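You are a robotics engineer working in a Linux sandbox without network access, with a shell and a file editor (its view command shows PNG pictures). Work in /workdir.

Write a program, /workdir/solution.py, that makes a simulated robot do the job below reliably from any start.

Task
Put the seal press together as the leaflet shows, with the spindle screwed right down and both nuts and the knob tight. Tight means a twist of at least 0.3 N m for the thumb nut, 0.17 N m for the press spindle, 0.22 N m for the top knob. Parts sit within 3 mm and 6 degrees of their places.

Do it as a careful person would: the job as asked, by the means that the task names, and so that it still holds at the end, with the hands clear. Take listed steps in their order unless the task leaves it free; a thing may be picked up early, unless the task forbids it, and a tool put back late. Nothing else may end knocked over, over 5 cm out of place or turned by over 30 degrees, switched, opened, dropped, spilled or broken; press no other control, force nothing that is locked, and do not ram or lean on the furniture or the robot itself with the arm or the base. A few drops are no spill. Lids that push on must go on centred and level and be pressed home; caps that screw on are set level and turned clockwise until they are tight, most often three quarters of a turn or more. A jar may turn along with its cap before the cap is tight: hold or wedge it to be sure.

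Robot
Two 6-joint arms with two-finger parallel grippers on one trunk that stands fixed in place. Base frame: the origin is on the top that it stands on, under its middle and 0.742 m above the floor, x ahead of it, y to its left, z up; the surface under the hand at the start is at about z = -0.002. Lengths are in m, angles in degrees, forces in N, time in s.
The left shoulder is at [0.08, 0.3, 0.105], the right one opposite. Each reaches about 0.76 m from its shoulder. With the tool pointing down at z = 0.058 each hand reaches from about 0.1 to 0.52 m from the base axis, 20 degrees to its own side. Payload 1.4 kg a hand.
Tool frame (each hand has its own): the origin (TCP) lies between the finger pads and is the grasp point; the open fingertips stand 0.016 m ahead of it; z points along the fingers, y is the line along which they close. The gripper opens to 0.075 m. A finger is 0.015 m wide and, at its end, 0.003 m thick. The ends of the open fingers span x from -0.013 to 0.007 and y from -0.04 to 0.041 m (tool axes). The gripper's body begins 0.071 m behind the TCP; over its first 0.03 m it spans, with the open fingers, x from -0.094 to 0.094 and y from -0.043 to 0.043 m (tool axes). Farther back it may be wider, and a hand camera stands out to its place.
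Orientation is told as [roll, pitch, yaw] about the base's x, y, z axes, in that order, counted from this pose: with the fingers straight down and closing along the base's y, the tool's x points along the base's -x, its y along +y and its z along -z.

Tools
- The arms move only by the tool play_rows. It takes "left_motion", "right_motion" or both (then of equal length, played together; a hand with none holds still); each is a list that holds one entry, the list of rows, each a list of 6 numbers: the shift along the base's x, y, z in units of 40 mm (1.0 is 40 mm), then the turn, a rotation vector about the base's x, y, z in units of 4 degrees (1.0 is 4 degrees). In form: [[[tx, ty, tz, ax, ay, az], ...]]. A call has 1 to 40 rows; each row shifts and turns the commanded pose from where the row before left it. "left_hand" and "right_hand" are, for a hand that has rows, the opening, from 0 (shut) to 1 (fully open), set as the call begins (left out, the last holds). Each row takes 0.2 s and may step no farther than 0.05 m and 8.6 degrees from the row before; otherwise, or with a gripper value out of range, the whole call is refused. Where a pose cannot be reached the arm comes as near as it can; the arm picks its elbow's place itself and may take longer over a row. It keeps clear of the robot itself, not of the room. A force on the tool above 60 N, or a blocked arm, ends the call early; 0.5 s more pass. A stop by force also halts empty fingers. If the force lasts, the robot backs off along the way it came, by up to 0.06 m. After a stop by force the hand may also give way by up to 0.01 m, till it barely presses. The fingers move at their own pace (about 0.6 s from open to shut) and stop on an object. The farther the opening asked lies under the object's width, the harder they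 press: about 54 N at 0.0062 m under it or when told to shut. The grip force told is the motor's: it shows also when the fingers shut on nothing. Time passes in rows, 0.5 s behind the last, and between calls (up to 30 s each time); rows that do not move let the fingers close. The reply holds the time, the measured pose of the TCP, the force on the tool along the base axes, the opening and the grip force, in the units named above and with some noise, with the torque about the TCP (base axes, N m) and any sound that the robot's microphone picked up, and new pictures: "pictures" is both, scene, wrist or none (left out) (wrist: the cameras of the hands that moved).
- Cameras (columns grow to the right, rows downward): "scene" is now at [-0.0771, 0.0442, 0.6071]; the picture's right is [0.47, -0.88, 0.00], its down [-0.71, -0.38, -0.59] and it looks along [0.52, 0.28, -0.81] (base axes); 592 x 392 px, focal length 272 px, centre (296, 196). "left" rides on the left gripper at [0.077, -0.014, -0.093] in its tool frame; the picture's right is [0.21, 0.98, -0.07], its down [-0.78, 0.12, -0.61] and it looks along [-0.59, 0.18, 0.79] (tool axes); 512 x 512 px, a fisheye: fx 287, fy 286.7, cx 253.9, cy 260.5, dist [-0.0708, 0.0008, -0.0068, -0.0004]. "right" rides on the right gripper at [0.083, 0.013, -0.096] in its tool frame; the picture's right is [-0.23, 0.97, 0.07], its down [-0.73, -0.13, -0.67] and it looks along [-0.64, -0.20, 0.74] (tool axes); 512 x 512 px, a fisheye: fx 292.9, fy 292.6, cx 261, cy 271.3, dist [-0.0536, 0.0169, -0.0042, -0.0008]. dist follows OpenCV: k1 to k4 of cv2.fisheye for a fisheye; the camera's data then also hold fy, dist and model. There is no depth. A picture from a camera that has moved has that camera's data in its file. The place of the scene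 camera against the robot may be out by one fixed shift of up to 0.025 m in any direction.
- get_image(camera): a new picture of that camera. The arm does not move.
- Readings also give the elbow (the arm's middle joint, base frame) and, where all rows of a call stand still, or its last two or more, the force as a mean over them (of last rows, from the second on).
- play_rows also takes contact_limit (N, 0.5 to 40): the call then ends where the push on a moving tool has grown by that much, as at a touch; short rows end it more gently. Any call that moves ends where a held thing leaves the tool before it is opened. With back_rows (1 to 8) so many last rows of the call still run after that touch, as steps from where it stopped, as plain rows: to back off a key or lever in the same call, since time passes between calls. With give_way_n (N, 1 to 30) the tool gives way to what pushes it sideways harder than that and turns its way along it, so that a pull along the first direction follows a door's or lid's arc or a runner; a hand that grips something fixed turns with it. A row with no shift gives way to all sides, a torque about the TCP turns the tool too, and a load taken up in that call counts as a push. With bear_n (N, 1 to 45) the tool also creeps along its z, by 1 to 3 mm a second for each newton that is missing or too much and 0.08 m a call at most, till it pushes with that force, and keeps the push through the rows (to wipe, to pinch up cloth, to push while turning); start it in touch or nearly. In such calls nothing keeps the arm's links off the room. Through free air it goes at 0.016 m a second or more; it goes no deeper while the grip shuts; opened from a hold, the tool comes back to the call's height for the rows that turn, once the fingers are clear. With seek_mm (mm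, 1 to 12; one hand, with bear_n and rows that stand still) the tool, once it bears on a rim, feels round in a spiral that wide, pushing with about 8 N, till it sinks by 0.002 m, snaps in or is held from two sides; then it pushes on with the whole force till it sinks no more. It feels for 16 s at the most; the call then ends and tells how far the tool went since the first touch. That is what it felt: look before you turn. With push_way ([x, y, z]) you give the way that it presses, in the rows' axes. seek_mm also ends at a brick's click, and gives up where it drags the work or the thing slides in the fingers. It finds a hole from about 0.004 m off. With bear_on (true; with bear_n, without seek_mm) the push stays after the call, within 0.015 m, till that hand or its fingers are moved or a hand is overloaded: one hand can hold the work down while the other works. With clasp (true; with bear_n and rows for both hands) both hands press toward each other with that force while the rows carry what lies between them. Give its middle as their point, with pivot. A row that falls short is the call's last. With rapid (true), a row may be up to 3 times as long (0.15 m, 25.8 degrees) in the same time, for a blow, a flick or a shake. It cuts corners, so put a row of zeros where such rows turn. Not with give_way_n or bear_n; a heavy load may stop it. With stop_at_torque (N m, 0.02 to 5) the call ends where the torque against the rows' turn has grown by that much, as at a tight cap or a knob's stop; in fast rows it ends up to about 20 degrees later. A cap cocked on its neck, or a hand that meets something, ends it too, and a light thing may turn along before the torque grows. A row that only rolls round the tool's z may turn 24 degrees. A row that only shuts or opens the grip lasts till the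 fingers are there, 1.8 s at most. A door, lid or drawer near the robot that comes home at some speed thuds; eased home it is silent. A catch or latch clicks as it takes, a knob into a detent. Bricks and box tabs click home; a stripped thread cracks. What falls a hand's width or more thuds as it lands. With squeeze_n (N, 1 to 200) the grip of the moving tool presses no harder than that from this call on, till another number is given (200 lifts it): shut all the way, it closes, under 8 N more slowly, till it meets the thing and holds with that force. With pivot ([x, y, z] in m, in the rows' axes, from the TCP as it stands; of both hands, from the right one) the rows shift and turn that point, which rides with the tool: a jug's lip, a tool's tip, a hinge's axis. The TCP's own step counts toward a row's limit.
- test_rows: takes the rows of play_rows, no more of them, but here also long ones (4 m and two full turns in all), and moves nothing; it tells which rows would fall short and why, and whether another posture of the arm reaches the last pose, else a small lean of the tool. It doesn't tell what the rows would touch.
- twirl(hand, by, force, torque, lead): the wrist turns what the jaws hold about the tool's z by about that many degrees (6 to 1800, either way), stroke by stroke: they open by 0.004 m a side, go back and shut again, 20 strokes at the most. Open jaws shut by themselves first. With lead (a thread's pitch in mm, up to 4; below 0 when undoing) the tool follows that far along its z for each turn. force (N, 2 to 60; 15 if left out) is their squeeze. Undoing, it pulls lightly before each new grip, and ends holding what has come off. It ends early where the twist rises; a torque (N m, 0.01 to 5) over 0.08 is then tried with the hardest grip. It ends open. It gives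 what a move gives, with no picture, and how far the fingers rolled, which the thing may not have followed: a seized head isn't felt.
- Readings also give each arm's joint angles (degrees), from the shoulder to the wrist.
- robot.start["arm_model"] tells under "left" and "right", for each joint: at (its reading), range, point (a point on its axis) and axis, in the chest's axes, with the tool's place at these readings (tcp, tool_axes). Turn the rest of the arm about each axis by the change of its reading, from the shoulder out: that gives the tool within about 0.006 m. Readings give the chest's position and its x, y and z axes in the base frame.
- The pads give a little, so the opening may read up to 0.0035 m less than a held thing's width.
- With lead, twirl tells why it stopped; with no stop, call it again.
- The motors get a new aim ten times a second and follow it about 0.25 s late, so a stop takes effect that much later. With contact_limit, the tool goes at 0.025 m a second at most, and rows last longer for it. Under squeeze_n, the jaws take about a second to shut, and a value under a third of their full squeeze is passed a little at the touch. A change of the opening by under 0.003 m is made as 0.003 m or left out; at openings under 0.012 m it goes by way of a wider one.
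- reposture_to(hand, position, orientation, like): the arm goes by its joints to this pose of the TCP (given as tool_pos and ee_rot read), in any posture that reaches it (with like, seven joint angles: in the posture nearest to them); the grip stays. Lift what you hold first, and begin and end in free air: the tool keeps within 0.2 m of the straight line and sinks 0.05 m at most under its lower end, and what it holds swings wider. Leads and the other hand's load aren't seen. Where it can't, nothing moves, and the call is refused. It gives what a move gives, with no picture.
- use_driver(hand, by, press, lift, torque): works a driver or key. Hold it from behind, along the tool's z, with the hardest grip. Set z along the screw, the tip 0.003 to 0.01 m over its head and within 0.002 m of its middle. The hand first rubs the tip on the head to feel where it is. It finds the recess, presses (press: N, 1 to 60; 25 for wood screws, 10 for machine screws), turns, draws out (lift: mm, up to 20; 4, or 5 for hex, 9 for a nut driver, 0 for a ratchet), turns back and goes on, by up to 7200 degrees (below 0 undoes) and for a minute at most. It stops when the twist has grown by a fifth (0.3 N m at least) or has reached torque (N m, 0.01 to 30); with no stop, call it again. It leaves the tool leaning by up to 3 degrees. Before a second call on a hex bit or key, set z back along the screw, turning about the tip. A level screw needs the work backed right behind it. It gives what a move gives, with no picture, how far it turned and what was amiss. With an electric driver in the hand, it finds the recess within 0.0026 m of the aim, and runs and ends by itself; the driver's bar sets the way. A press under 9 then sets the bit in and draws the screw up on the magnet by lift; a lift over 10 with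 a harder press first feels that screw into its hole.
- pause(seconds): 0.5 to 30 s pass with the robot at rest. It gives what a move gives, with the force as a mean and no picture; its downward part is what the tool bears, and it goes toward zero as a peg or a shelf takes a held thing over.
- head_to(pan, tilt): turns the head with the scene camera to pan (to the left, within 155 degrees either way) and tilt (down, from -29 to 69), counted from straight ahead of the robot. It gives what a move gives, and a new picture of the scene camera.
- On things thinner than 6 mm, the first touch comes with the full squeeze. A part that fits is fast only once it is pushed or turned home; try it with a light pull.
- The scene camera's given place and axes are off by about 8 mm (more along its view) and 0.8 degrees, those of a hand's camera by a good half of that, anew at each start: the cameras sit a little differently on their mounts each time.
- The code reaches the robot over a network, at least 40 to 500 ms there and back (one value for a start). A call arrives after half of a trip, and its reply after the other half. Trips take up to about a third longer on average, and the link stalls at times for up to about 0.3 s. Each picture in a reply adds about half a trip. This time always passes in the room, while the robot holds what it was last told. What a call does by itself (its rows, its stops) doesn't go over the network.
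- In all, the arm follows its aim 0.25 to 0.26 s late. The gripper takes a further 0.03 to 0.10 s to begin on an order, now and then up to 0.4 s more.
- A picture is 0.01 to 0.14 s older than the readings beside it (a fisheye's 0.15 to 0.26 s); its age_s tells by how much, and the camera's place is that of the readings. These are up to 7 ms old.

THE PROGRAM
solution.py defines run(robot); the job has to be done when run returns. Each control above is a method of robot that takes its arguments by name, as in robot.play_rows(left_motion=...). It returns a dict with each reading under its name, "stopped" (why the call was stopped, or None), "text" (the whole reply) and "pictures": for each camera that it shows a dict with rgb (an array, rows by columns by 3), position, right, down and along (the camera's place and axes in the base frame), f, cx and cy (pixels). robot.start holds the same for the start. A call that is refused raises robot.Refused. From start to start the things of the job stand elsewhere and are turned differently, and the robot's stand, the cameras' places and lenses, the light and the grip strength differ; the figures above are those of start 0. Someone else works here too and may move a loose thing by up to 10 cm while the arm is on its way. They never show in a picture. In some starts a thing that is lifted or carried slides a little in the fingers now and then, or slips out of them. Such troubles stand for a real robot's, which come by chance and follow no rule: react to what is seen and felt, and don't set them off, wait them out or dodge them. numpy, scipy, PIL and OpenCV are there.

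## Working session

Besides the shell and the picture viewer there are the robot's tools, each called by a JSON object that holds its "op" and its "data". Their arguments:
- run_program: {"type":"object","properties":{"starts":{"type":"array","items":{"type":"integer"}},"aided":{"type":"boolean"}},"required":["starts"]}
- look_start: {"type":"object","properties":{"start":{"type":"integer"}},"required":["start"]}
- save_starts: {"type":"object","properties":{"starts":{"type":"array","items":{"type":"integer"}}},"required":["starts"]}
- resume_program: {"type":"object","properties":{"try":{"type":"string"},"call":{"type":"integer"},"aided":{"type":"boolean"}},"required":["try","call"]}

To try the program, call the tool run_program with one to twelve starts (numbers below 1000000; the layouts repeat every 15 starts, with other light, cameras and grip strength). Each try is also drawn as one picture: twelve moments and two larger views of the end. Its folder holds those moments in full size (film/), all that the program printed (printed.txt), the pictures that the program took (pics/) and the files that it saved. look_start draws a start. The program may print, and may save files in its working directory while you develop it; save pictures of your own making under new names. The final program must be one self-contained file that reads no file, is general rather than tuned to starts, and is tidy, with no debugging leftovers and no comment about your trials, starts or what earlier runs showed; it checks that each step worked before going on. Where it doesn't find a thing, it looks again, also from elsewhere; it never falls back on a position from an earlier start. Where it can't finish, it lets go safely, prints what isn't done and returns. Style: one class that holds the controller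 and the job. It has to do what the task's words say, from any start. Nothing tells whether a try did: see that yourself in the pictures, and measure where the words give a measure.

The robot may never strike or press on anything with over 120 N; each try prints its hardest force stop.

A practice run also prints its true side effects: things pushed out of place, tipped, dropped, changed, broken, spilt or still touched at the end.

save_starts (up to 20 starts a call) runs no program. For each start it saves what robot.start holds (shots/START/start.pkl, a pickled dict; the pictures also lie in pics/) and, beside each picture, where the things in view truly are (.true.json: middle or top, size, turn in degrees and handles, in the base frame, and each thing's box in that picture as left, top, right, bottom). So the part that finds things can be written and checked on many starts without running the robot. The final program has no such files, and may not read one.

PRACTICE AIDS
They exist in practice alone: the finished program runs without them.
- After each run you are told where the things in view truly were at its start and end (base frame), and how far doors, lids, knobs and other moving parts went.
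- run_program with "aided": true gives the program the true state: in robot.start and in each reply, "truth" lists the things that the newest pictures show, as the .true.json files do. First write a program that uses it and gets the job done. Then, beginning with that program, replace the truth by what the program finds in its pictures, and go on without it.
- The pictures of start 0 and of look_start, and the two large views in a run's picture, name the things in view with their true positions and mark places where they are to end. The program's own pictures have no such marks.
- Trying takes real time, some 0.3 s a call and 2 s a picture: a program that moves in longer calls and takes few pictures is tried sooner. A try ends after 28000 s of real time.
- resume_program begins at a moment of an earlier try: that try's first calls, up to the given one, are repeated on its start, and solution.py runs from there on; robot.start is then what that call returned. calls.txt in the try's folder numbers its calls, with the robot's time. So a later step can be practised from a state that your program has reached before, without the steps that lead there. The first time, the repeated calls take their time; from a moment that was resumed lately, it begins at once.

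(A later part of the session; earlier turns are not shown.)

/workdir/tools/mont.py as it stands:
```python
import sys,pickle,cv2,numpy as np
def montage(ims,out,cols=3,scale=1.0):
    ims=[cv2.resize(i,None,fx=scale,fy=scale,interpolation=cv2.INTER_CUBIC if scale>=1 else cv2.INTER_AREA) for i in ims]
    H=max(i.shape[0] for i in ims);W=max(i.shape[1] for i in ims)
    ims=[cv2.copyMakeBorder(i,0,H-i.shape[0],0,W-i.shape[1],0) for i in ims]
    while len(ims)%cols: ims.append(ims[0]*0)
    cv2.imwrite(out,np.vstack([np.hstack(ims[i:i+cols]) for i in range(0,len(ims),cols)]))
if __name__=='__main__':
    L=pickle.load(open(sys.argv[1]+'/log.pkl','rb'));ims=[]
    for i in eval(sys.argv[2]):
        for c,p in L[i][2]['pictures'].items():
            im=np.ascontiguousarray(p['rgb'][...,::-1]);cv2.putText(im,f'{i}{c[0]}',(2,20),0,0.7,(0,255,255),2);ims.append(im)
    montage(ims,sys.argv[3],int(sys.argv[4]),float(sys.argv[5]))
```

```bash
cd /workdir && cat src/50_core.py; cat tools/show.py; cat tools/r.sh
```

```text
# ---------------------------------------------------------------- the controller and the job

class SealPress:
    """Trouble that a step can't get over is raised as RuntimeError."""

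    def __init__(self, robot):
        self.robot, self.reply = robot, robot.start
        self.mean, self.doubt = np.zeros(0), np.zeros((0, 0))
        self.size_slot, self.table_slot = self.unknown([0.05], 1), self.unknown([0.006], -0.003)
        self.head = Record(shift=self.unknown([0.014] * 3), mount=self.unknown([0.008, 0.008, 0.012] + [0.8 * DEG] * 3))
        self.arms = [self.new_arm(hand) for hand in HANDS]
        self.kit, self.stand_in = [self.new_thing(kind) for kind in KIT], self.new_thing(None)
        self.base, self.worker = self.kit[0], None
        self.done, self.snags, self.backdrop, self.furniture = set(), [], [], list(NECK)
        for arm in self.arms:
            x, y = arm.foot[:2] / MM
            self.furniture += [box("robot", 76, 204, -20, 22, x, y, 20), lathe("robot", [(48, 0), (48, 70)], x, y, 12),
                               lathe("robot", [(62, 70), (62, 145)], x, y, 12)]

    # ------------------------------------------------------------ the estimate (an iterated Kalman filter)

    def unknown(self, spread, value=0):
        slot = slice(len(self.mean), len(self.mean) + len(spread))
        self.mean, self.doubt = np.pad(self.mean, (0, len(spread))), np.pad(self.doubt, (0, len(spread)))
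        self.forget(slot, spread)
        self.mean[slot] = value
        return slot

    def forget(self, slot, spread, kept=0.0):
        self.mean[slot] *= kept
        self.doubt[slot] *= kept
        self.doubt[:, slot] *= kept
        self.doubt[slot, slot] += (1 - kept ** 2) * np.diag(np.square(spread))

    def linearise(self, function):
        values = function(self.mean + np.eye(len(self.mean) + 1, len(self.mean), -1) * 1e-6)
        return values[0], (values[1:] - values[0]).T / 1e-6

    def learn(self, miss, noise, gate=np.inf):
        """Takes in that miss(state) is zero within the noise, unless that is too unlikely."""
        before = self.mean
        for _ in range(3):
            value, slopes = self.linearise(miss)
            value = value + slopes @ (before - self.mean)
            expected = slopes @ self.doubt @ slopes.T + noise
            gain = np.linalg.solve(expected, slopes @ self.doubt).T
            self.mean = before - gain @ value
        if value @ np.linalg.solve(expected, value) > gate:
            self.mean = before
            return False
        rest = np.eye(len(before)) - gain @ slopes
        self.doubt = rest @ self.doubt @ rest.T + gain @ noise @ gain.T
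        return True

    @property
    def size(self):
        return self.mean[self.size_slot][0]

    @property
    def mm(self):
        """One millimetre of the shapes, at the size of this kit."""
        return self.size * MM

    @property
    def table_height(self):
        return self.mean[self.table_slot][0]

    @property
    def things(self):
        """All that has been seen. A thing that isn't found any more counts as lying where it last was."""
        return [thing for thing in self.kit if thing.rest is not None]

    def the(self, kind):
        return self.kit[KIT.index(kind)]

    def new_thing(self, kind):
        """rest: its pose on its support, once it has been seen. trail: the places where it has lain."""
        return Record(kind=kind, slot=self.unknown(np.zeros(6)), rest=None, trail=[],
                      found=False, fitted=False, fallen=False, upended=False)

    def new_arm(self, hand):
        """aim: the posture last commanded. side: the way in which each joint last moved."""
        told = told_tool(self.reply, hand)
        foot = np.array(self.reply["chest position"]) + [*self.reply["arm_model"][hand]["point"][0][:2], 0]
        joints = solve_joints(shift(*-foot) @ told)
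        arm = Record(hand=hand, foot=foot, joints=joints, aim=joints, side=np.zeros(6), held=None, width=FULL_OPENING,
                     lens=inverse(told) @ told_camera(self.reply["pictures"][hand]), lessons=0,
                     parking=PARKING * [np.sign(foot[1]), 1, 1, 1, 1, 1],
                     offset=self.unknown(np.array([0.7, 1, 1, 5, 1.5, 1.5]) * DEG), shift=self.unknown([0.03] * 3),
                     give=self.unknown(np.array([0, 0.08, 0.15, 0.5, 1, 0]) * DEG,
                                       np.array([0, 0.07, 0.2, 0.7, 1.5, 0]) * DEG),
                     play=self.unknown([0.07 * DEG] * 6), drift=self.unknown([0.12 * DEG] * 6),
                     mount=self.unknown([0.004] * 3 + [0.45 * DEG] * 3))
        home = skeleton(HOME)[-1][:3, 3] + foot
        self.learn(lambda state: self.tool(arm, HOME, state)[..., :3, 3] - home, np.eye(3) * 0.005 ** 2)
        return arm

    def joint_errors(self, arm, joints, state):
        return (state[..., arm.offset] + state[..., arm.drift] + state[..., arm.give] * weight_torques(joints)
                - state[..., arm.play] * arm.side)

    def links(self, arm, joints, state):
        foot = pose(position=arm.foot + state[..., arm.shift])
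        return [foot @ frame for frame in skeleton(joints + self.joint_errors(arm, joints, state))]

    def tool(self, arm, joints=None, state=None):
        """Where the tool truly is when the joints read so."""
        return self.links(arm, arm.joints if joints is None else joints, self.mean if state is None else state)[-1]

    def posture(self, arm, tool):
        """What the joints have to read for the tool truly to be there."""
        joints = solve_joints(shift(*-arm.foot - self.mean[arm.shift]) @ tool)
        return joints - self.joint_errors(arm, joints - self.mean[arm.offset], self.mean)

    def nearest_posture(self, arm, tool):
        """The same within the joints' ranges: the tool leans, if it must, rather than miss its place."""
        leans = np.outer(np.arange(29) ** 2 * 0.04 * DEG, (1, -1)).ravel()
        axis = turn(Z, heading(tool[:3, 3] - arm.foot))[:3, 1]
        options = self.posture(arm, pose((turn(axis, leans) @ tool)[:, :3, :3], tool[:3, 3]))
        allowed = options.clip(*LIMITS)
        return allowed[(np.abs(allowed - options)[:, 1:4].sum(1) + 0.1 * np.abs(leans)).argmin()]

    def camera(self, picture, state=None):
        state, arm = self.mean if state is None else state, picture["arm"]
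        if arm is None:
            return pose(position=state[..., self.head.shift]) @ nudge(told_camera(picture), state[..., self.head.mount])
        return nudge(self.tool(arm, picture["joints"], state) @ arm.lens, state[..., arm.mount])

    def support(self, thing, state):
        """The frame that a thing moves with: a hand's, the base's or the table's."""
        for arm in self.arms:
            if arm.held is thing:
                return self.tool(arm, state=state)
        return self.place(self.base, state) if thing.fitted else shift(z=state[..., self.table_slot][..., 0])

    def place(self, thing, state=None):
        state = self.mean if state is None else state
        return self.support(thing, state) @ nudge(thing.rest, state[..., thing.slot])

    def expect(self, thing, place, spread):
        """From now on the thing is thought to be there, give or take spread (mm and degrees, in its support's axes)."""
        thing.rest = inverse(self.support(thing, self.mean)) @ place
        self.forget(thing.slot, np.zeros(6))
        back, pivot = thing.rest[:3, :3].T, Z * MIDDLES[thing.kind]
        steps = np.block([[back, np.cross(pivot, back.T).T], [0 * back, back]]) * spread * ([MM] * 3 + [DEG] * 3)
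        self.doubt[thing.slot, thing.slot] = steps @ steps.T

    def middle(self, thing):
        return carry(self.place(thing), Z * MIDDLES[thing.kind] * self.size)

    def end_for_end(self, thing):
        return self.place(thing) @ shift(z=2 * WAISTS[thing.kind] * self.mm) @ turn(X, np.pi)

    def solids(self, things):
        return [part for thing in things for part in moved(SHAPES[thing.kind], self.place(thing), self.size)]

    def leaflet_and_wall(self):
        return self.backdrop and moved(self.backdrop, self.place(self.base))

    # ------------------------------------------------------------ looking

    def fingers(self, arm):
        return [part for side, shape in FINGERS.items() for part in moved(shape, shift(y=side * arm.width / 2))]

    def limbs(self, arm, joints):
        frames = self.links(arm, joints, self.mean)
        return [part for link, shape in LIMBS.items() for part in moved(shape, frames[link])]

    def develop(self, shot, arm=None):
        """A picture, brightened if it is dim, with its linear light and a mask of what the robot doesn't hide."""
        rgb = cv2.convertScaleAbs(shot["rgb"], alpha=130 / np.clip(np.percentile(shot["rgb"].mean(2), 70), 80, 130))
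        light = cv2.GaussianBlur((rgb / np.float32(160)) ** 2.2, (0, 0), 0.7)
        picture = dict(shot, rgb=rgb, arm=arm, light=light, joints=arm and arm.joints)
        picture["lit"] = np.pad(np.ones(np.subtract(light.shape[:2], 6), np.uint8), 3)
        if arm:
            rim = project(picture, (turn(Z, np.arange(90) * 4 * DEG) @ turn(Y, 63 * DEG))[:, :3, 2])
            picture["lit"] &= cv2.fillConvexPoly(0 * picture["lit"], rim.astype(np.int32), 1)
        picture["free"] = picture["lit"].copy()
        for other in self.arms:
            shape = moved(self.fingers(arm) + PALM, self.tool(arm)) if other is arm else self.limbs(other, other.joints)
            blot(picture["free"], picture, shape, inverse(self.camera(picture)))
        return picture

    def look(self, arm):
        self.follow(arm, [arm.aim], pictures="wrist")
        return self.develop(self.reply["pictures"][arm.hand], arm)

    def sight_fingers(self, picture):
        """Learns how the camera sits on the hand."""
        arm = picture["arm"]

        def view(state):
            return inverse(nudge(arm.lens, state[..., arm.mount]))
        fit = self.match(picture, self.fingers(arm), view, picture["lit"])
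        if fit and fit.score > 0.55:
            self.learn(lambda state: gap(fit.frame, view(state)), self.fit_noise(fit, 0.004) * 3, 40)

    def match(self, picture, shape, view, free, around=()):
        """The best fit of a shape near where view(state) expects it in the camera's axes."""
        frame = prior = view(self.mean)
        slopes = self.linearise(lambda state: gap(prior, view(state)))[1]
        doubt = slopes @ self.doubt @ slopes.T + np.diag(np.square([0.3 * MM] * 3 + [0.15 * DEG] * 3))
        marks, random = outline(shape, inverse(prior)[:3, 3], around), np.random.default_rng(0)
        edges = find_edges(picture, marks, prior, 2, free)
        if edges is None:
            return None
        blur = np.sqrt(np.percentile(((edges.slopes @ doubt) * edges.slopes).sum(1), 80))
        shares, reaches = ((2, 0.4, 0.1), (8, 5, 3)) if blur > 4 else ((2,), (4, 3))
        for share in shares:
            count = int(np.clip(share * blur ** 2 / 2, 3 * len(shares), 60))
            steps = random.multivariate_normal(np.zeros(6), share * doubt, count)
            steps[0] = 0
            fits = [fit_outline(picture, marks, nudge(frame, step), prior, 4 * doubt, reaches, free) for step in steps]
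            if not any(fits):
                return None
            frame = max(filter(None, fits), key=lambda fit: fit.support.sum() * fit.score).frame
            marks = outline(shape, inverse(frame)[:3, 3], around)
        return fit_outline(picture, marks, frame, prior, 9 * doubt, (3, 2, 2), free)

    @staticmethod
    def fit_noise(fit, size_error):
        sight = inverse(fit.frame)[:3, 3] * size_error
        noise = 2 * np.linalg.inv(fit.knowledge + np.eye(6)) + np.diag(np.square([0.1 * MM] * 3 + [0.05 * DEG] * 3))
        noise[:3, :3] += np.outer(sight, sight)
        return noise

    def view_of(self, thing, picture):
        """For a state, the pose in the camera's axes that a thing of size 1 would need to look like this one."""
        return lambda state: rescaled(inverse(self.camera(picture, state)) @ self.place(thing, state),
                                      1 / state[..., self.size_slot])

    def take_in(self, thing, picture, fit):
        view, noise = self.view_of(thing, picture), self.fit_noise(fit, 0.008 if thing.kind in ROUND else 0.002)
        return self.learn(lambda state: gap(fit.frame, view(state)), noise, 40)

    def trace(self, thing, picture):
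        """The fit of a thing's outline near where it is expected, or None if it is hidden."""
        others = self.solids(other for other in self.kit if other.found and other is not thing)
        others += self.leaflet_and_wall()
        around = moved(others, rescaled(inverse(self.place(thing)), 1 / self.size), 1 / self.size)
        fit = self.match(picture, SHAPES[thing.kind], self.view_of(thing, picture), picture["free"], around)
        return fit if fit and fit.shown > 0.3 and fit.length.sum() > (40 if picture["arm"] else 20) else None

    def sight(self, thing, picture, least=None):
        """Looks for a thing where it is expected and learns from it. Tells whether it is there; None if hidden."""
        fit = self.trace(thing, picture)
        return fit and bool(fit.score > (least or 0.8 * CLEAR[thing.kind])) and self.take_in(thing, picture, fit)

    def sight_parts(self, picture, reach=0.3):
        """Sights what lies near the camera. A loose thing that isn't at its place no longer counts as found."""
        eye, held = self.camera(picture)[:3, 3], picture["arm"] and picture["arm"].held
        for thing in self.kit[1:]:
            if thing.found and thing is not held and norm(self.middle(thing) - eye) < reach:
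                thing.found = self.sight(thing, picture) is not False or thing.fitted

    def sight_all(self, picture, reach=0.3):
        if norm(self.middle(self.base) - self.camera(picture)[:3, 3]) < reach + 0.15:
            self.sight(self.base, picture)
        self.sight_parts(picture, reach)

    # ------------------------------------------------------------ moving

    def call(self, name, **arguments):
        try:
            self.reply = getattr(self.robot, name)(**arguments)
        except self.robot.Refused as refusal:
            raise RuntimeError(f"the robot refused a call ({refusal})") from refusal
        for arm in self.arms:
            joints = solve_joints(shift(*-arm.foot) @ told_tool(self.reply, arm.hand)) - PLAY * arm.side
            if norm(joints - arm.joints) > 0.1 * DEG:
                self.forget(arm.drift, [0.12 * DEG] * 6, 0.85 * np.exp(-norm(joints - arm.joints)))
            arm.joints, arm.width = joints, self.reply[arm.hand + "_grip_width"]

    def follow(self, arm, path, opening=None, **options):
        """Plays one row for each posture. A joint that turns back is sent across its dead band at once."""
        aims = [arm.aim + DEAD_BAND * arm.side]
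        for joints in path:
            arm.side = np.clip(arm.side + (joints - arm.aim) / (0.04 * DEG), -1, 1)
            arm.aim = joints
            aims.append(joints + DEAD_BAND * arm.side)
        tools = skeleton(np.array(aims))[-1]
        turns = Rotation.from_matrix((tools[1:] @ inverse(tools[:-1]))[:, :3, :3]).as_rotvec()
        rows = []
        for row in np.c_[np.diff(tools[:, :3, 3], axis=0) / 0.04, turns / (4 * DEG)]:
            count = int(max(norm(row[:3]) / 1.24, norm(row[3:]) / 2.14) / (3 if options.get("rapid") else 1)) + 1
            rows += [(row / count).tolist()] * count
        if opening is not None:
            options[arm.hand + "_hand"] = float(np.clip(opening / FULL_OPENING, 0, 1))
        for first in range(0, len(rows), 40):
            self.call("play_rows", **{arm.hand + "_motion": [rows[first:first + 40]]}, **options)
            if self.reply["stopped"]:
                arm.aim = arm.joints
                return False
        return True

    def line(self, arm, goal, stride=0.3):
        """Postures along the straight way from the present aim to a pose of the tool."""
        start = self.tool(arm, arm.aim)
        tools = nudge(start, np.linspace(0, 1, 7)[1:, None] * gap(start, goal))
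        return spread_rows([arm.aim, *(self.nearest_posture(arm, tool) for tool in tools)], stride)

    def glide(self, arm, path, opening=None, rows=40):
        """Follows a path that ought to be free, so many rows at a time. If the hand meets something, it backs off."""
        path = np.vstack([arm.aim, path])
        for first in range(1, len(path), rows):
            stop = None if self.follow(arm, path[first:first + rows], opening) else self.reply["stopped"]
            if norm(self.reply[arm.hand + "_force"]) > BLOCKED:
                stop = "met something"
                self.follow(arm, spread_rows([arm.aim, path[max(norm(path - arm.joints).argmin() - 2, 0)]], 0.4))
            if stop:
                raise RuntimeError(f"the {arm.hand} arm {stop}")
        arm.aim = arm.joints

    def close_in(self, arm, goal):
        self.glide(arm, self.line(arm, goal, 0.13), rows=2)

    def move_by(self, arm, way):
        self.glide(arm, self.line(arm, shift(*way) @ self.tool(arm)))

    def grip(self, arm, opening, squeeze=200):
        self.follow(arm, [arm.aim], opening, squeeze_n=squeeze)

    def body(self, arm, path, width):
        """Beads that cover the arm at each posture, and their radii."""
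        frames = self.links(arm, np.asarray(path), self.mean)
        finger_beads = FINGER_BEADS + [0, width / 2, 0, 0]
        lens = nudge(arm.lens, self.mean[arm.mount]) @ shift(z=-0.008)
        hand_beads = np.vstack([HAND_BEADS, finger_beads, finger_beads * [1, -1, 1, 1], [*lens[:3, 3], 0.019]])
        groups = {**ARM_BEADS, 6: hand_beads}
        return (np.concatenate([carry(frames[link], group[:, :3]) for link, group in groups.items()], 1),
                np.concatenate([group[:, 3] for group in groups.values()]))

    def obstacles(self, arm, *spared):
        """The solids that an arm has to keep off while the other is parked; the table is the last."""
        things = (thing for thing in self.things if not any(thing is free for free in (arm.held, *spared)))
        other = self.other(arm)
        return [*self.furniture, *self.leaflet_and_wall(), *self.limbs(other, other.parking), *self.solids(things),
                *moved(TABLE, shift(z=self.table_height))]

    def other(self, arm):
        return self.arms[arm is self.arms[0]]

    def clearance(self, arm, path, obstacles, width=None):
        points, radii = self.body(arm, path, arm.width if width is None else width)
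        if arm.held:
            load = np.vstack([part.points[::9] for part in self.solids([arm.held])])
            load = carry(self.tool(arm, np.asarray(path)) @ inverse(self.tool(arm)), load)
            points, radii = np.concatenate([points, load], 1), np.pad(radii, (0, load.shape[1]))
        return room_between(points, radii, obstacles)

    def travel(self, arm, goal, opening=None):
        """Goes to a posture by the shortest of some ways that keeps well clear of everything."""
        if goal is not arm.parking:
            self.park(self.other(arm))
        start, obstacles, width = arm.aim, self.obstacles(arm), max(arm.width, opening or 0)
        routes = [[start, goal]]
        swings = (np.pi, 70 * DEG) if max(abs(start[0]), abs(goal[0])) > 70 * DEG else (np.pi,)  # round the neck
        for limits in product((0.24, 0.3, 0.36, 0.42), (0.5, 0.36, 0.27, 0.18), swings):
            first, second = hoist(start, *limits), hoist(goal, *limits)
            routes += [[start, *stops, goal] for stops in ([first], [second], [first, second])
                       if joint_room(np.array(stops)).min() > -DEG]
        best, best_spare = None, -np.inf
        for route in sorted(routes, key=lambda route: norm(np.diff(route, axis=0)[:, :4]).sum()):
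            path = np.vstack([start, spread_rows(route, 0.35)])
            room = self.clearance(arm, path, obstacles, width)
            along = np.arange(len(path)) * 0.002
            wanted = np.minimum(0.025, np.minimum(0.7 * room[0] + along, 0.7 * room[-1] + along[::-1]))
            spare = (room - wanted)[1:].min()
            if spare > best_spare:
                best, best_spare = route, spare
            if spare >= 0:
                break
        if best_spare < -0.02:
            raise RuntimeError("no clear way for the arm")
        stride, rows = (0.25, 2) if best_spare < 0 or min(room[[0, -1]]) < 0.004 else (0.7 if arm.held else 1, 40)
        self.glide(arm, spread_rows(best, stride), opening, rows)
        if np.abs(arm.joints - goal).max() > 4 * DEG:
            self.glide(arm, spread_rows([arm.aim, goal], 0.4))

    def park(self, arm):
        if np.abs(arm.joints - arm.parking).max() > 6 * DEG:
            self.travel(arm, arm.parking)

    def settle(self, arm, goal, way=-Z):
        """Goes to a pose nearby so that every joint ends ready to move on along way, without slack."""
        behind = 0.8 * min(way @ (self.tool(arm) - goal)[:3, 3], 0)
        abreast, joints, onward = (self.nearest_posture(arm, shift(*along * way) @ goal) for along in (behind, 0, 0.01))
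        side = np.where(np.abs(onward - joints) > 0.1 * DEG, np.sign(onward - joints), np.where(arm.side < 0, -1, 1))
        back = joints - side * 1.5 * DEAD_BAND
        corners = [arm.aim, abreast, back] if behind < -0.008 else [arm.aim, back]
        self.glide(arm, np.clip([*spread_rows(corners, 0.2), back, (back + joints) / 2, joints], *LIMITS))
# show.py run "[ids]" [zoom=1] [crop x,y,w,h or -] [cols] [overlay=1]
import sys,pickle,cv2,numpy as np,glob
from mont import montage
def load(run):
    L=pickle.load(open(glob.glob(f'/workdir/runs/{run}*/log.pkl')[0] if not glob.glob(f'/workdir/runs/{run}/log.pkl') else f'/workdir/runs/{run}/log.pkl','rb'))
    return L
def rgb(p):
    if 'rgb' not in p:p['rgb']=cv2.imdecode(p['png'],1) if 'png' in p else cv2.imread(p['file'])[...,::-1].copy()
    return p['rgb']
def draw(r,c,z=1,box=None,overlay=True):
    p=r['pictures'][c];im=np.ascontiguousarray(rgb(p)[...,::-1]);x,y,w,h=box or (0,0,im.shape[1],im.shape[0])
    im=cv2.resize(im[y:y+h,x:x+w],None,fx=z,fy=z,interpolation=cv2.INTER_CUBIC);im=(255*(im/255.)**0.75).astype(np.uint8)
    for f in r.get('fits',[]) if overlay else []:
        if f['camera']!=c:continue
        for uv,s in zip(f['pixels'],f['support']):
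            u,v=((uv-[x,y]+.5)*z-.5).round().astype(int);cv2.circle(im,(int(u),int(v)),int(z>1.5),(0,255,0) if s>.5 and f['ok'] else (0,255,255) if s>.5 else (255,0,255),-1)
    return im
if __name__=='__main__':
    a=sys.argv+[None]*6;L=load(a[1]);ims=[]
    for i in eval(a[2]):
        for c in L[i][2]['pictures']:
            im=draw(L[i][2],c,float(a[3] or 1),eval(a[4]) if a[4] and a[4]!='-' else None,a[6]!='0');cv2.putText(im,f'{i}{c[0]}',(2,20),0,0.7,(0,255,255),2);ims.append(im)
    montage(ims,'/workdir/tmp/a.png',int(a[5] or 3))
#!/bin/bash
# r.sh run from to exclude width
awk -v a=$2 -v b=$3 '{n=substr($1,2)+0; if (n>=a && n<=b) print}' ../runs/$1/dev.txt | grep -Ev "${4:-zzzz}" | tr -s ' ' | cut -c1-${5:-190}
```

```bash
cd /workdir && sed -n 245,420p src/70_job.py
```

```text
            places = place @ edge @ turn(X, tilts) @ inverse(edge)
            options = [(places[:1] @ grasp, places @ grasp, places) for grasp in self.grasps(kind, place)[0]]
        else:  # raised by one end, swung through and laid down end over end
            middle, arc = carry(place, Z * MIDDLES[kind] * self.size), np.linspace(0, np.pi / 2, 7)
            rest = self.table_height + MIDDLES[kind] * self.size + 0.003 - middle[2]
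            along = np.r_[60, 60, 78 - 138 * np.sin(arc)] * self.mm
            up = np.r_[0, rest + 160 * self.mm * np.cos([0, *arc])]
            slopes = turn(Y, np.minimum(np.pi / 2 - arc, 55 * DEG))
            for end, spin, lean in product((0, np.pi), (0, np.pi), np.arange(-22, 78, 11)):
                frame = shift(*middle) @ turn(Z, heading(place[:, 0]) + end)
                leans = np.clip(np.r_[lean, lean, [lean - 55] * 7], -30 - 250 * up, 30 + 250 * up) * DEG
                tools = frame @ shift(along, 0, up) @ turn(Y, leans) @ turn(Z, spin) @ DOWN @ shift(z=-0.006)
                places = frame @ shift(along, 0, up)[2:] @ slopes @ shift(0.06, 0, -MIDDLES[kind])
                options.append((tools[:2], tools[2:], places))
        light, firm, places = map(np.array, zip(*options))
        tools = np.concatenate([light, firm, firm[:, -1:] @ shift(z=-0.035)], 1)
        grasps = inverse(place) @ tools[:, 0]
        cost = self.rate(arm, np.vstack(tools), 0.005 * Z, self.span(thing, grasps[0]) + 0.004, thing)
        cost = cost.reshape(len(tools), -1).max(1) + self.rate_grasps(arm, thing, place, grasps) + 3 * tools[:, 0, 2, 2]
        for index in np.argsort(cost)[:np.isfinite(cost).sum()]:
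            if self.room_for(arm, thing, places[index]).min() > 0:
                return light[index], firm[index]
        return None

    def turn_over(self, thing, legs):
        arm = self.worker
        self.reach_for(arm, thing, inverse(self.place(thing)) @ legs[0][0])
        aside = shift(*(self.tool(arm) - legs[0][0])[:2, 3])
        for squeeze, tools in zip((14, 40), legs):
            self.grip(arm, 0, squeeze)
            postures = [self.nearest_posture(arm, tool) for tool in aside @ tools]
            self.glide(arm, spread_rows([arm.aim, *postures], 0.3), rows=3)
        self.grip(arm, arm.width + 0.008)
        self.move_by(arm, -0.035 * self.tool(arm)[:3, 2])
        self.lose(thing, self.place(thing))

    def slides(self, arm, thing, moves):
        """Those of the moves (a shift and a swing) for which there is room on the table, each with its number and its
        course. Those come first that leave the part easiest to take, and not where it has lain before."""
        place, centre, shares, options = self.place(thing), shift(*self.middle(thing)), np.linspace(0, 1, 6), []
        grasps = self.grasps(thing.kind, place)[0]
        grasps = grasps[::5] if len(grasps) > 100 else grasps
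        for index, (way, swing) in enumerate(moves):
            course = pose(position=np.outer(shares, way)) @ centre @ turn(Z, shares * swing) @ inverse(centre)
            places = course @ place
            room = self.room_for(arm, thing, places)
            if room.min() > min(room[0], 0.003) - 0.003:
                ease = min(self.rate_grasps(arm, thing, places[-1], grasps).min(), 10)
                reaches = norm((places[-1] @ grasps @ inverse(HAND))[:, :2, 3] - arm.foot[:2])
                strain = 60 * max(reaches.min() - 0.38, 0.3 - reaches.mean(), 0)
                tried = sum(norm(spot - self.middle(thing) - way) < 0.025 for spot in thing.trail)
                options.append((ease + strain + 2 * tried + 20 * norm(way) + 0.9 * abs(swing), index, course))
        return [option[1:] for option in sorted(options)]

    def compass(self):
        return (self.place(self.base) @ turn(Z, np.arange(12) * 30 * DEG))[:, :3, 0]

    def drag(self, thing):
        """Draws a long part by one of its ends to a better place, and tells whether that could be done."""
        if thing.kind in ROUND:
            return False
        arm, place = self.arm_for(self.middle(thing)), self.place(thing)
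        grasps, opening = self.grasps(thing.kind, place)[0], PARTS[thing.kind].width * self.mm + 0.02
        tools = shift(z=0.003) @ np.vstack([place @ shift(end * self.mm) @ grasps for end in ENDS[thing.kind]])
        moves = [(length * way, swing) for way, length, swing in product(self.compass(), (0.04, 0.1), (0, -0.6, 0.6))]
        for index, course in self.slides(arm, thing, [(0 * X, 0), *moves]):
            if index == 0:
                break
            cost = sum(self.rate(arm, motion @ tools, 0.04 * Z, opening, thing) for motion in course[[0, 3, 5]])
            if np.isfinite(cost).any():
                first, *onward = course @ tools[(cost + 8 * tools[:, 2, 2]).argmin()]
                self.travel(arm, self.posture(arm, shift(z=0.04) @ first), opening)
                self.close_in(arm, first)
                self.grip(arm, 0, 30)
                for tool in onward:
                    self.close_in(arm, tool)
                self.grip(arm, opening)
                self.move_by(arm, 0.04 * Z)
                self.expect(thing, course[-1] @ place, (6, 6, 1, 1, 1, 6))
                return True
        return False

    def shoves(self, arm, thing):
        """Points at which to push a part and how far, the best first."""
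        place = self.place(thing)
        level = turn(Z, heading(place[:, 0]))[:3]
        if thing.kind in ROUND:
            pushes = [(0, length * way) for way, length in product(self.compass(), (0.04, 0.1))]
        else:
            pushes = [(end, length * level[:, axis]) for end, axis in ((-1, 1), (1, 1), (0, 1), (0, 0))
                      for length in (-0.06, -0.04, 0.04, 0.06)]
        moves = [(push / (1 + abs(end)), end * push @ level[:, 1] / 0.09) for end, push in pushes]
        for index, _ in self.slides(arm, thing, moves):
            end, push = pushes[index]
            point = self.middle(thing) + 0.045 * end * place[:3, 0]
            yield point + ((carry(place, self.rim(thing)) - point) @ unit(push)).min() * unit(push), push

    def shove(self, thing):
        """Pushes a part to a better place, with the fingers as a fork, and tells whether that could be done."""
        heights = (0.009, 0.02) if self.middle(thing)[2] > 0.019 else (0.009,)
        veers, tilts, rolls, backs, heights = np.array(list(product(
            np.array([-120, -60, -25, 0, 25, 60, 120]) * DEG, np.array([8, 22, 35, 45, 55]) * DEG,
            np.arange(4) * np.pi / 2, (0.012, 0.02, 0.03, 0.045), heights))).T
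        for arm in sorted(self.arms, key=lambda arm: arm is not self.arm_for(self.middle(thing))):
            for point, push in self.shoves(arm, thing):
                tips, leans = point - backs[:, None] * unit(push), heading(point - arm.foot) + veers
                tools = (shift(*tips[:, :2].T, self.table_height + heights) @ turn(Z, leans) @ turn(Y, -tilts)
                         @ turn(Z, heading(push) + rolls - leans) @ DOWN @ shift(z=-0.014))
                pushes = push + backs[:, None] * unit(push)
                cost = self.rate(arm, tools, 0.045 * Z, FORK)
                cost += 3 * tilts + 2 * np.abs(np.sin(rolls)) + 100 * heights + 30 * backs
                for share in (0.35, 0.7, 1):
                    if (good := np.isfinite(cost)).any():
                        onward = shift(*share * pushes[good].T) @ tools[good]
                        cost[good] += self.rate(arm, onward, 0.045 * Z * (share == 1), FORK, thing)
                if np.isfinite(cost).any():
                    tool, push = tools[cost.argmin()], pushes[cost.argmin()]
                    self.travel(arm, self.posture(arm, shift(z=0.045) @ tool), FORK)
                    self.close_in(arm, tool)
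                    self.close_in(arm, shift(*push) @ tool)
                    self.move_by(arm, 0.045 * Z)
                    return True
        return False

    def is_overhung(self, thing, reach=0.1):
        """Whether this is the knob, and it lies under where the fly arm goes."""
        return thing.kind == "knob" and thing.rest is not None and norm(self.spot(thing)[:2, 3]) < reach

    def uncover(self, thing):
        """Takes the fly arm off again if it overhangs a part, and tells whether it did."""
        fly_arm = self.the("fly arm")
        if not (fly_arm.fitted and self.is_overhung(thing, 0.16)):
            return False
        self.done.discard(("fly arm", 0))
        self.seize_again(fly_arm, 0)
        self.move_by(self.worker, 0.015 * Z)
        self.recover()
        return True

    def make_ready(self, thing, x):
        """Gets a part to lie so that the working hand can take it and fit it, and gives the grasp for that."""
        for _ in range(8):
            self.locate(thing)
            thing.trail.append(self.middle(thing))
            grasp = self.choose_grasp(thing, self.place(thing), x)
            if grasp is not None and not self.is_overhung(thing):
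                return grasp
            if legs := self.turning(thing, self.place(thing)):
                self.turn_over(thing, legs)
            elif move := self.staging(thing, x):
                arm, grasp, goal = move
                self.train(arm)
                self.sight_all(self.view(arm, self.middle(thing), 0.09))
                self.take(arm, thing, grasp)
                self.put_down(arm, goal)
                thing.upended = False
            elif not (self.drag(thing) or self.shove(thing) or self.uncover(thing)):
                break
        raise RuntimeError(f"the {thing.kind} can't be taken")

    def prepare(self, thing, x):
        """Does all that needs a free hand before a part is taken, and gives the grasp."""
        if thing.kind == "fly arm" and self.is_overhung(self.the("knob")):
            self.make_ready(self.the("knob"), 0)
        grasp = self.make_ready(thing, x)
        if thing.kind == "fly arm":
            self.find_square()
        elif thing.kind == "knob" and len(thing.trail) > 1:  # the fly arm lies loose while the hand works near it
            self.fit(self.the("fly arm"), 0)
            grasp = self.make_ready(thing, x)
        return grasp

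    # ------------------------------------------------------------ fitting a part

    def hold(self, arm):
        """The pose of the tool in the axes of what it holds."""
```

```bash
cd /workdir/tools && ./r.sh 058_start179 136 212 "zzzz" 170 | head -90; export OMP_NUM_THREADS=1 OPENBLAS_NUM_THREADS=1; python show.py 058_start179 "[145,147,149,151,153,155,157,159,161,163,165,167]" 0.7 - 4 1
```

```text
[136 206s] < let_go None w 36.1 F [0.7 -0.3 -2.2] M [-0.05 -0.02 0.0] tcp [269.5 103.3 86.3]
[136 206s] < set_on None w 36.1 F [0.7 -0.3 -2.2] M [-0.05 -0.02 0.0] tcp [269.5 103.3 86.3] [0.265 0.111 0.033] yaw 73.0 tilt 0
[136 206s] > height_on_seat sleeve -62
[138 209s] see base OK sc 0.93 sh 1.00 len 1431 d 0.22 chi 1 [-0.1 -0.4 0.3 0. 0. 0.1]
[138 209s] see sleeve OK sc 0.96 sh 1.00 len 199 d 0.18 chi 1 [0.8 0.2 0.1 -0.5 -0.7 0.1] err [0.5 -1. 2.3] true [0.265 0.111 0.033] yaw 73.0 tilt 0
[138 209s] < height_on_seat 0.0001 w 75.0 F [0.5 -1.0 0.2] M [0.04 0.04 -0.05] tcp [264.2 110.9 97.1] [0.265 0.111 0.033] yaw 73.0 tilt 0
[138 209s] === MARK sleeve cpu 21 wall 199
[138 209s] k 1.0017 table [-3.2] base [311.38 150.99 -3.9] 41.69
[138 209s] left off [0.04 -0.61 -0.11 4.94 1.34 -1.21] shift [19.58 -2.28 -1.96] give [0.09 0.1 0.37 1.47] play [-0.03 0.02 -0.04 0.01 0.02 0.03] mount [-2.94 -0.17 -3.57
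[138 209s] > height_on_seat sleeve 62
[138 209s] < height_on_seat None w 75.0 F [0.5 -1.0 0.2] M [0.04 0.04 -0.05] tcp [264.2 110.9 97.1] [0.069 -0.088 0.011] yaw -91.0 tilt 0
[138 209s] > make_ready sleeve 62
[138 209s] > locate sleeve
[140 214s] see fly arm OK sc 0.97 sh 0.94 len 400 d 0.29 chi 3 [0.2 -0.8 2.5 0.4 0.1 0.4] err [2.9 -1.7 4.9] true [0.221 -0.136 0.007] yaw -145.0 tilt 0
[140 214s] see block OK sc 0.98 sh 0.95 len 303 d 0.23 chi 3 [1.2 0.3 0.8 -0.3 0.1 -0.1] err [1.1 -2.4 3.] true [0.185 0.001 0.011] yaw -92.0 tilt 0
[140 214s] see spindle no sc 0.79 sh 0.27 len 46 d 0.30 chi -1 [1. 0.5 0.1 0.3 -0.4 -0.1] err [1.8 -0.9 3.9] true [0.267 0.005 0.009] yaw -110.0 tilt 90
[140 214s] see cand sleeve face 0 m 18.84 sc 0.99 col 0.34 sh 1.00 len 228 [68. -76. -3.]
[140 214s] see cand sleeve face 90 m 0.00 sc 0.50 col 0.35 sh 1.00 len 212 [78. -107. 10.]
[140 214s] see cand sleeve face 90 m 0.00 sc 0.64 col 0.35 sh 1.00 len 161 [58. -61. 10.]
[140 214s] see cand sleeve face 90 m 0.00 sc 0.65 col 0.35 sh 1.00 len 160 [70. -84. 10.]
[140 214s] see cand sleeve face 90 m 0.00 sc 0.49 col 0.36 sh 1.00 len 211 [82. -132. 10.]
[140 214s] FOUND sleeve True face 0 sc 0.99 col 0.34 len 228 chi 3 [71. -92. 23.] err [2. -3.9 4.4] true [0.069 -0.088 0.011] yaw -91.0 tilt 0
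[140 214s] < locate None w 75.0 F [0.0 1.5 0.0] M [0.05 -0.02 -0.04] tcp [70.4 -96. 108.3] [0.069 -0.088 0.011] yaw -91.0 tilt 0
[140 214s] < make_ready [-0. 0. 33.] w 75.0 F [0.0 1.5 0.0] M [0.05 -0.02 -0.04] tcp [70.4 -96. 108.3] [0.069 -0.088 0.011] yaw -91.0 tilt 0
[140 214s] > take left sleeve [-0. 0. 33.]
[140 214s] > seize left sleeve [-0. 0. 33.]
[143 223s] see sleeve no sc 0.00 sh 1.00 len 261 d 0.18 chi -1 [0. 0. 0. -0. 0. -0.] err [92. 0.1 4.4] true [-0.021 -0.092 0.011] yaw -91.0 tilt 0
[143 223s] !!! TROUBLE the sleeve is not where it was @ fit>take>seize>reach_for
[143 223s] === MARK recovered cpu 25 wall 213
[143 223s] > height_on_seat sleeve 62
[143 223s] < height_on_seat None w 39.0 F [0.3 1.5 2.1] M [0.03 -0.05 -0.08] tcp [70.4 -90.5 62.3] [-0.021 -0.092 0.011] yaw -91.0 tilt 0
[143 223s] > make_ready sleeve 62
[143 223s] > locate sleeve
[145 228s] see fly arm OK sc 0.96 sh 0.94 len 397 d 0.29 chi 2 [-1.5 -0.4 1.9 0.1 -0.1 0.3] err [2.5 -2. 4.6] true [0.221 -0.136 0.007] yaw -145.0 tilt 0
[145 228s] see block OK sc 0.98 sh 1.00 len 321 d 0.23 chi 0 [0.2 0.1 0. -0.1 0.1 -0.2] err [1.2 -2.6 3.1] true [0.185 0.001 0.011] yaw -92.0 tilt 0
[145 228s] see spindle OK sc 0.72 sh 0.50 len 88 d 0.30 chi 1 [1.2 0.3 0.1 -0. -0.1 0.6] err [1.9 -1.1 3.7] true [0.267 0.005 0.009] yaw -110.0 tilt 90
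[145 228s] see cand sleeve face 0 m 13.69 sc 0.98 col 0.42 sh 0.84 len 178 [-20. -100. -3.]
[145 228s] see cand sleeve face 0 m 13.73 sc 0.99 col 0.42 sh 0.85 len 179 [0. -84. -3.]
[145 228s] see cand sleeve face 90 m 0.00 sc 0.74 col 0.37 sh 0.78 len 119 [-2. -99. 10.]
[145 228s] see cand sleeve face 90 m 0.00 sc 0.56 col 0.39 sh 0.77 len 155 [-46. -125. 10.]
[145 228s] see cand sleeve face 90 m 0.00 sc 0.57 col 0.39 sh 0.77 len 156 [-24. -111. 10.]
[145 228s] see cand sleeve face 90 m 0.00 sc 0.76 col 0.37 sh 0.78 len 119 [16. -81. 10.]
[145 228s] see cand sleeve face 90 m -0.00 sc 0.48 col 0.33 sh 0.62 len 138 [-6. -94. 10.]
[145 228s] FOUND sleeve True face 0 sc 0.99 col 0.42 len 179 chi 3 [-19. -98. 23.] err [1.5 -6. 4.4] true [-0.021 -0.092 0.011] yaw -91.0 tilt 0
[147 235s] see base OK sc 0.95 sh 0.93 len 594 d 0.42 chi 15 [0.7 -3.3 2.6 -0.5 0.4 0.3]
[147 235s] see nut OK sc 0.98 sh 1.00 len 105 d 0.25 chi 1 [-1.4 0.5 1.4 -0.1 -0.5 -0.6] err [0.5 -2.3 2.7] true [0.07 0.127 0.002] yaw -120.0 tilt 0
[147 235s] not found ['sleeve']
[147 235s] see sleeve no sc 0.49 sh 1.00 len 123 d 0.36 chi -1 [1. 0.6 -0.6 0.3 -0.3 2.] err [1.9 -5.7 4.5] true [-0.021 -0.092 0.011] yaw -91.0 tilt 0
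[149 240s] see base no sc 0.74 sh 0.08 len 54 d 0.38 chi -1 [-3.5 -1. -2.1 -0.1 0.3 -0.1]
[149 240s] see block OK sc 0.99 sh 1.00 len 268 d 0.28 chi 1 [-0.6 -1.1 0.6 -0.4 0.2 -0.2] err [1.3 -2.2 3.2] true [0.185 0.001 0.011] yaw -92.0 tilt 0
[149 240s] see cand sleeve face 0 m 18.67 sc 0.99 col 0.43 sh 1.00 len 169 [-20. -100. -3.]
[149 240s] see cand sleeve face 0 m 18.70 sc 0.99 col 0.43 sh 1.00 len 169 [-4. -80. -3.]
[149 240s] see cand sleeve face 90 m 0.00 sc 0.69 col 0.38 sh 1.00 len 122 [0. -102. 10.]
[149 240s] see cand sleeve face 90 m 0.00 sc 0.56 col 0.41 sh 1.00 len 164 [-23. -108. 10.]
[149 240s] see cand sleeve face 90 m 0.00 sc 0.68 col 0.38 sh 1.00 len 122 [7. -68. 10.]
[149 240s] see cand sleeve face 90 m -0.00 sc 0.45 col 0.41 sh 1.00 len 143 [-21. -109. 10.]
[149 240s] FOUND sleeve True face 0 sc 0.99 col 0.43 len 169 chi 2 [-20. -98. 23.] err [1.5 -5.7 3.9] true [-0.021 -0.092 0.011] yaw -91.0 tilt 0
[151 248s] see base OK sc 0.92 sh 1.00 len 338 d 0.72 chi 0 [0.4 -0.3 -0.3 0. -0. 0.]
[151 248s] see bridge OK sc 0.61 sh 0.88 len 138 d 0.89 chi 0 [0.4 0.4 -0.4 0.4 0.2 0.1] err [2.4 -4.8 3.4] true [0.404 0.475 0.005] yaw 44.0 tilt 0
[151 248s] see fly arm OK sc 0.92 sh 1.00 len 164 d 0.68 chi 0 [-0.2 -0.1 0. -0.2 -0.1 0.] err [2.5 -1.4 4.7] true [0.221 -0.136 0.007] yaw -145.0 tilt 0
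[151 248s] see plate OK sc 0.69 sh 1.00 len 143 d 0.90 chi 3 [3. 2.5 -2.6 1.2 1.7 -1.2] err [1.4 3. 2.8] true [0.555 0.245 0.011] yaw -116.0 tilt 0
[151 248s] see block OK sc 0.98 sh 1.00 len 95 d 0.65 chi 0 [-0.4 -0.2 -0.2 -0.1 -0.3 -0.2] err [1.3 -2.2 3.2] true [0.185 0.001 0.011] yaw -92.0 tilt 0
[151 248s] see die OK sc 0.96 sh 1.00 len 23 d 0.71 chi 0 [-0.1 0.1 0.2 -0. 0.1 -0.] err [0.3 -0.9 3.3] true [0.312 0.152 0.019] yaw -65.0 tilt 0
[151 248s] see sleeve OK sc 0.89 sh 1.00 len 38 d 0.67 chi 0 [-0. 0.3 0.6 0.2 0.1 -0.] err [0.9 -0.9 2.6] true [0.265 0.111 0.033] yaw 73.0 tilt 0
[151 248s] see knob OK sc 0.98 sh 1.00 len 31 d 0.82 chi 0 [-0.4 0.4 0.3 0.1 -0.1 0.7] err [-1.2 0.7 2.9] true [0.412 0.295 0.008] yaw -52.0 tilt 0
[151 248s] see nut OK sc 0.95 sh 1.00 len 26 d 0.81 chi 0 [0.7 1. 0.5 0.1 -0.4 -0.5] err [-2.6 -0.3 2.8] true [0.475 0.094 0.002] yaw -92.0 tilt 0
[151 248s] see nut OK sc 0.73 sh 1.00 len 40 d 0.63 chi 0 [0.2 -0.3 -1.5 0.1 -0.3 0.8] err [0.5 -2.3 2.7] true [0.07 0.127 0.002] yaw -120.0 tilt 0
[151 248s] see spindle OK sc 0.61 sh 1.00 len 71 d 0.69 chi 0 [0.6 0.5 0.1 0.3 -0.5 -0.1] err [2. -0.8 3.8] true [0.267 0.005 0.009] yaw -110.0 tilt 90
[151 248s] see cand sleeve face 0 m 17.37 sc 0.92 col 0.73 sh 1.00 len 69 [-20. -96. -3.]
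[151 248s] see cand sleeve face 90 m -0.00 sc 0.54 col 0.45 sh 1.00 len 58 [-22. -80. 10.]
[151 248s] see cand sleeve face 90 m -0.00 sc 0.49 col 0.33 sh 1.00 len 66 [-10. -128. 10.]
[151 248s] see cand sleeve face 90 m -0.00 sc 0.53 col 0.43 sh 0.99 len 67 [-12. -94. 10.]
[151 248s] see cand sleeve face 90 m -0.00 sc 0.48 col 0.10 sh 1.00 len 42 [694. 711. 10.]
[151 248s] FOUND sleeve True face 0 sc 0.92 col 0.73 len 69 chi 0 [-19. -97. 22.] err [2.2 -5.4 3.2] true [-0.021 -0.092 0.011] yaw -91.0 tilt 0
[153 254s] see base OK sc 0.91 sh 0.57 len 369 d 0.39 chi 2 [0.3 0.7 -1.1 0.1 0.3 0.2]
[153 254s] see fly arm OK sc 0.98 sh 1.00 len 462 d 0.28 chi 3 [0.1 -1.3 0.7 -0.7 -0.3 0.3] err [2.8 -1.7 4.5] true [0.221 -0.136 0.007] yaw -145.0 tilt 0
[153 254s] see block OK sc 0.98 sh 1.00 len 282 d 0.27 chi 1 [0.1 0.4 -0. 0.5 -0. -0.2] err [1.4 -2.2 3.3] true [0.185 0.001 0.011] yaw -92.0 tilt 0
[153 254s] see spindle OK sc 0.78 sh 1.00 len 196 d 0.31 chi 3 [2.2 0.6 -0.1 0.6 -2.1 -0.] err [2. -1.1 3.3] true [0.267 0.005 0.009] yaw -110.0 tilt 90
[153 254s] not found ['sleeve']
[155 261s] see fly arm OK sc 0.65 sh 0.52 len 338 d 0.19 chi 1 [-0.1 0.1 -0.8 -1.4 0. 0.1] err [2.9 -1.8 4.4] true [0.221 -0.136 0.007] yaw -145.0 tilt 0
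[155 261s] see cand sleeve face 90 m -0.00 sc 0.47 col 0.22 sh 0.71 len 125 [213. -155. 10.]
[155 261s] not found ['sleeve']
[157 267s] see base OK sc 0.94 sh 0.91 len 888 d 0.32 chi 1 [-0.2 -0.1 0.5 0. 0.2 0.1]
[157 267s] see die OK sc 0.94 sh 1.00 len 69 d 0.31 chi 0 [-0.2 0.4 -0.2 1.1 0.8 0.1] err [0.2 -0.9 3.3] true [0.312 0.152 0.019] yaw -65.0 tilt 0
[157 267s] see sleeve OK sc 0.95 sh 1.00 len 118 d 0.29 chi 1 [0.8 -0.4 -0.6 -0.5 0.1 0.2] err [0.9 -1. 2.6] true [0.265 0.111 0.033] yaw 73.0 tilt 0
[157 267s] see nut OK sc 0.94 sh 1.00 len 95 d 0.28 chi 0 [0.2 0.5 0.4 0.3 0.1 3.5] err [0.6 -2.3 2.6] true [0.07 0.127 0.002] yaw -120.0 tilt 0
[157 267s] not found ['sleeve']
[159 272s] see base OK sc 0.86 sh 1.00 len 1064 d 0.30 chi 20 [1.4 1.8 -3.8 0.9 -0.4 -0.4]
[159 272s] see fly arm OK sc 0.91 sh 0.55 len 206 d 0.28 chi 14 [0.8 -2.2 2. 0.1 0. 0.2] err [3.4 -2.1 4.4] true [0.221 -0.136 0.007] yaw -145.0 tilt 0
[159 272s] see block OK sc 0.97 sh 0.45 len 123 d 0.26 chi 1 [-0.4 -0.1 0. -0.1 0.1 -0.2] err [1.5 -2.4 3.3] true [0.185 0.001 0.011] yaw -92.0 tilt 0
```

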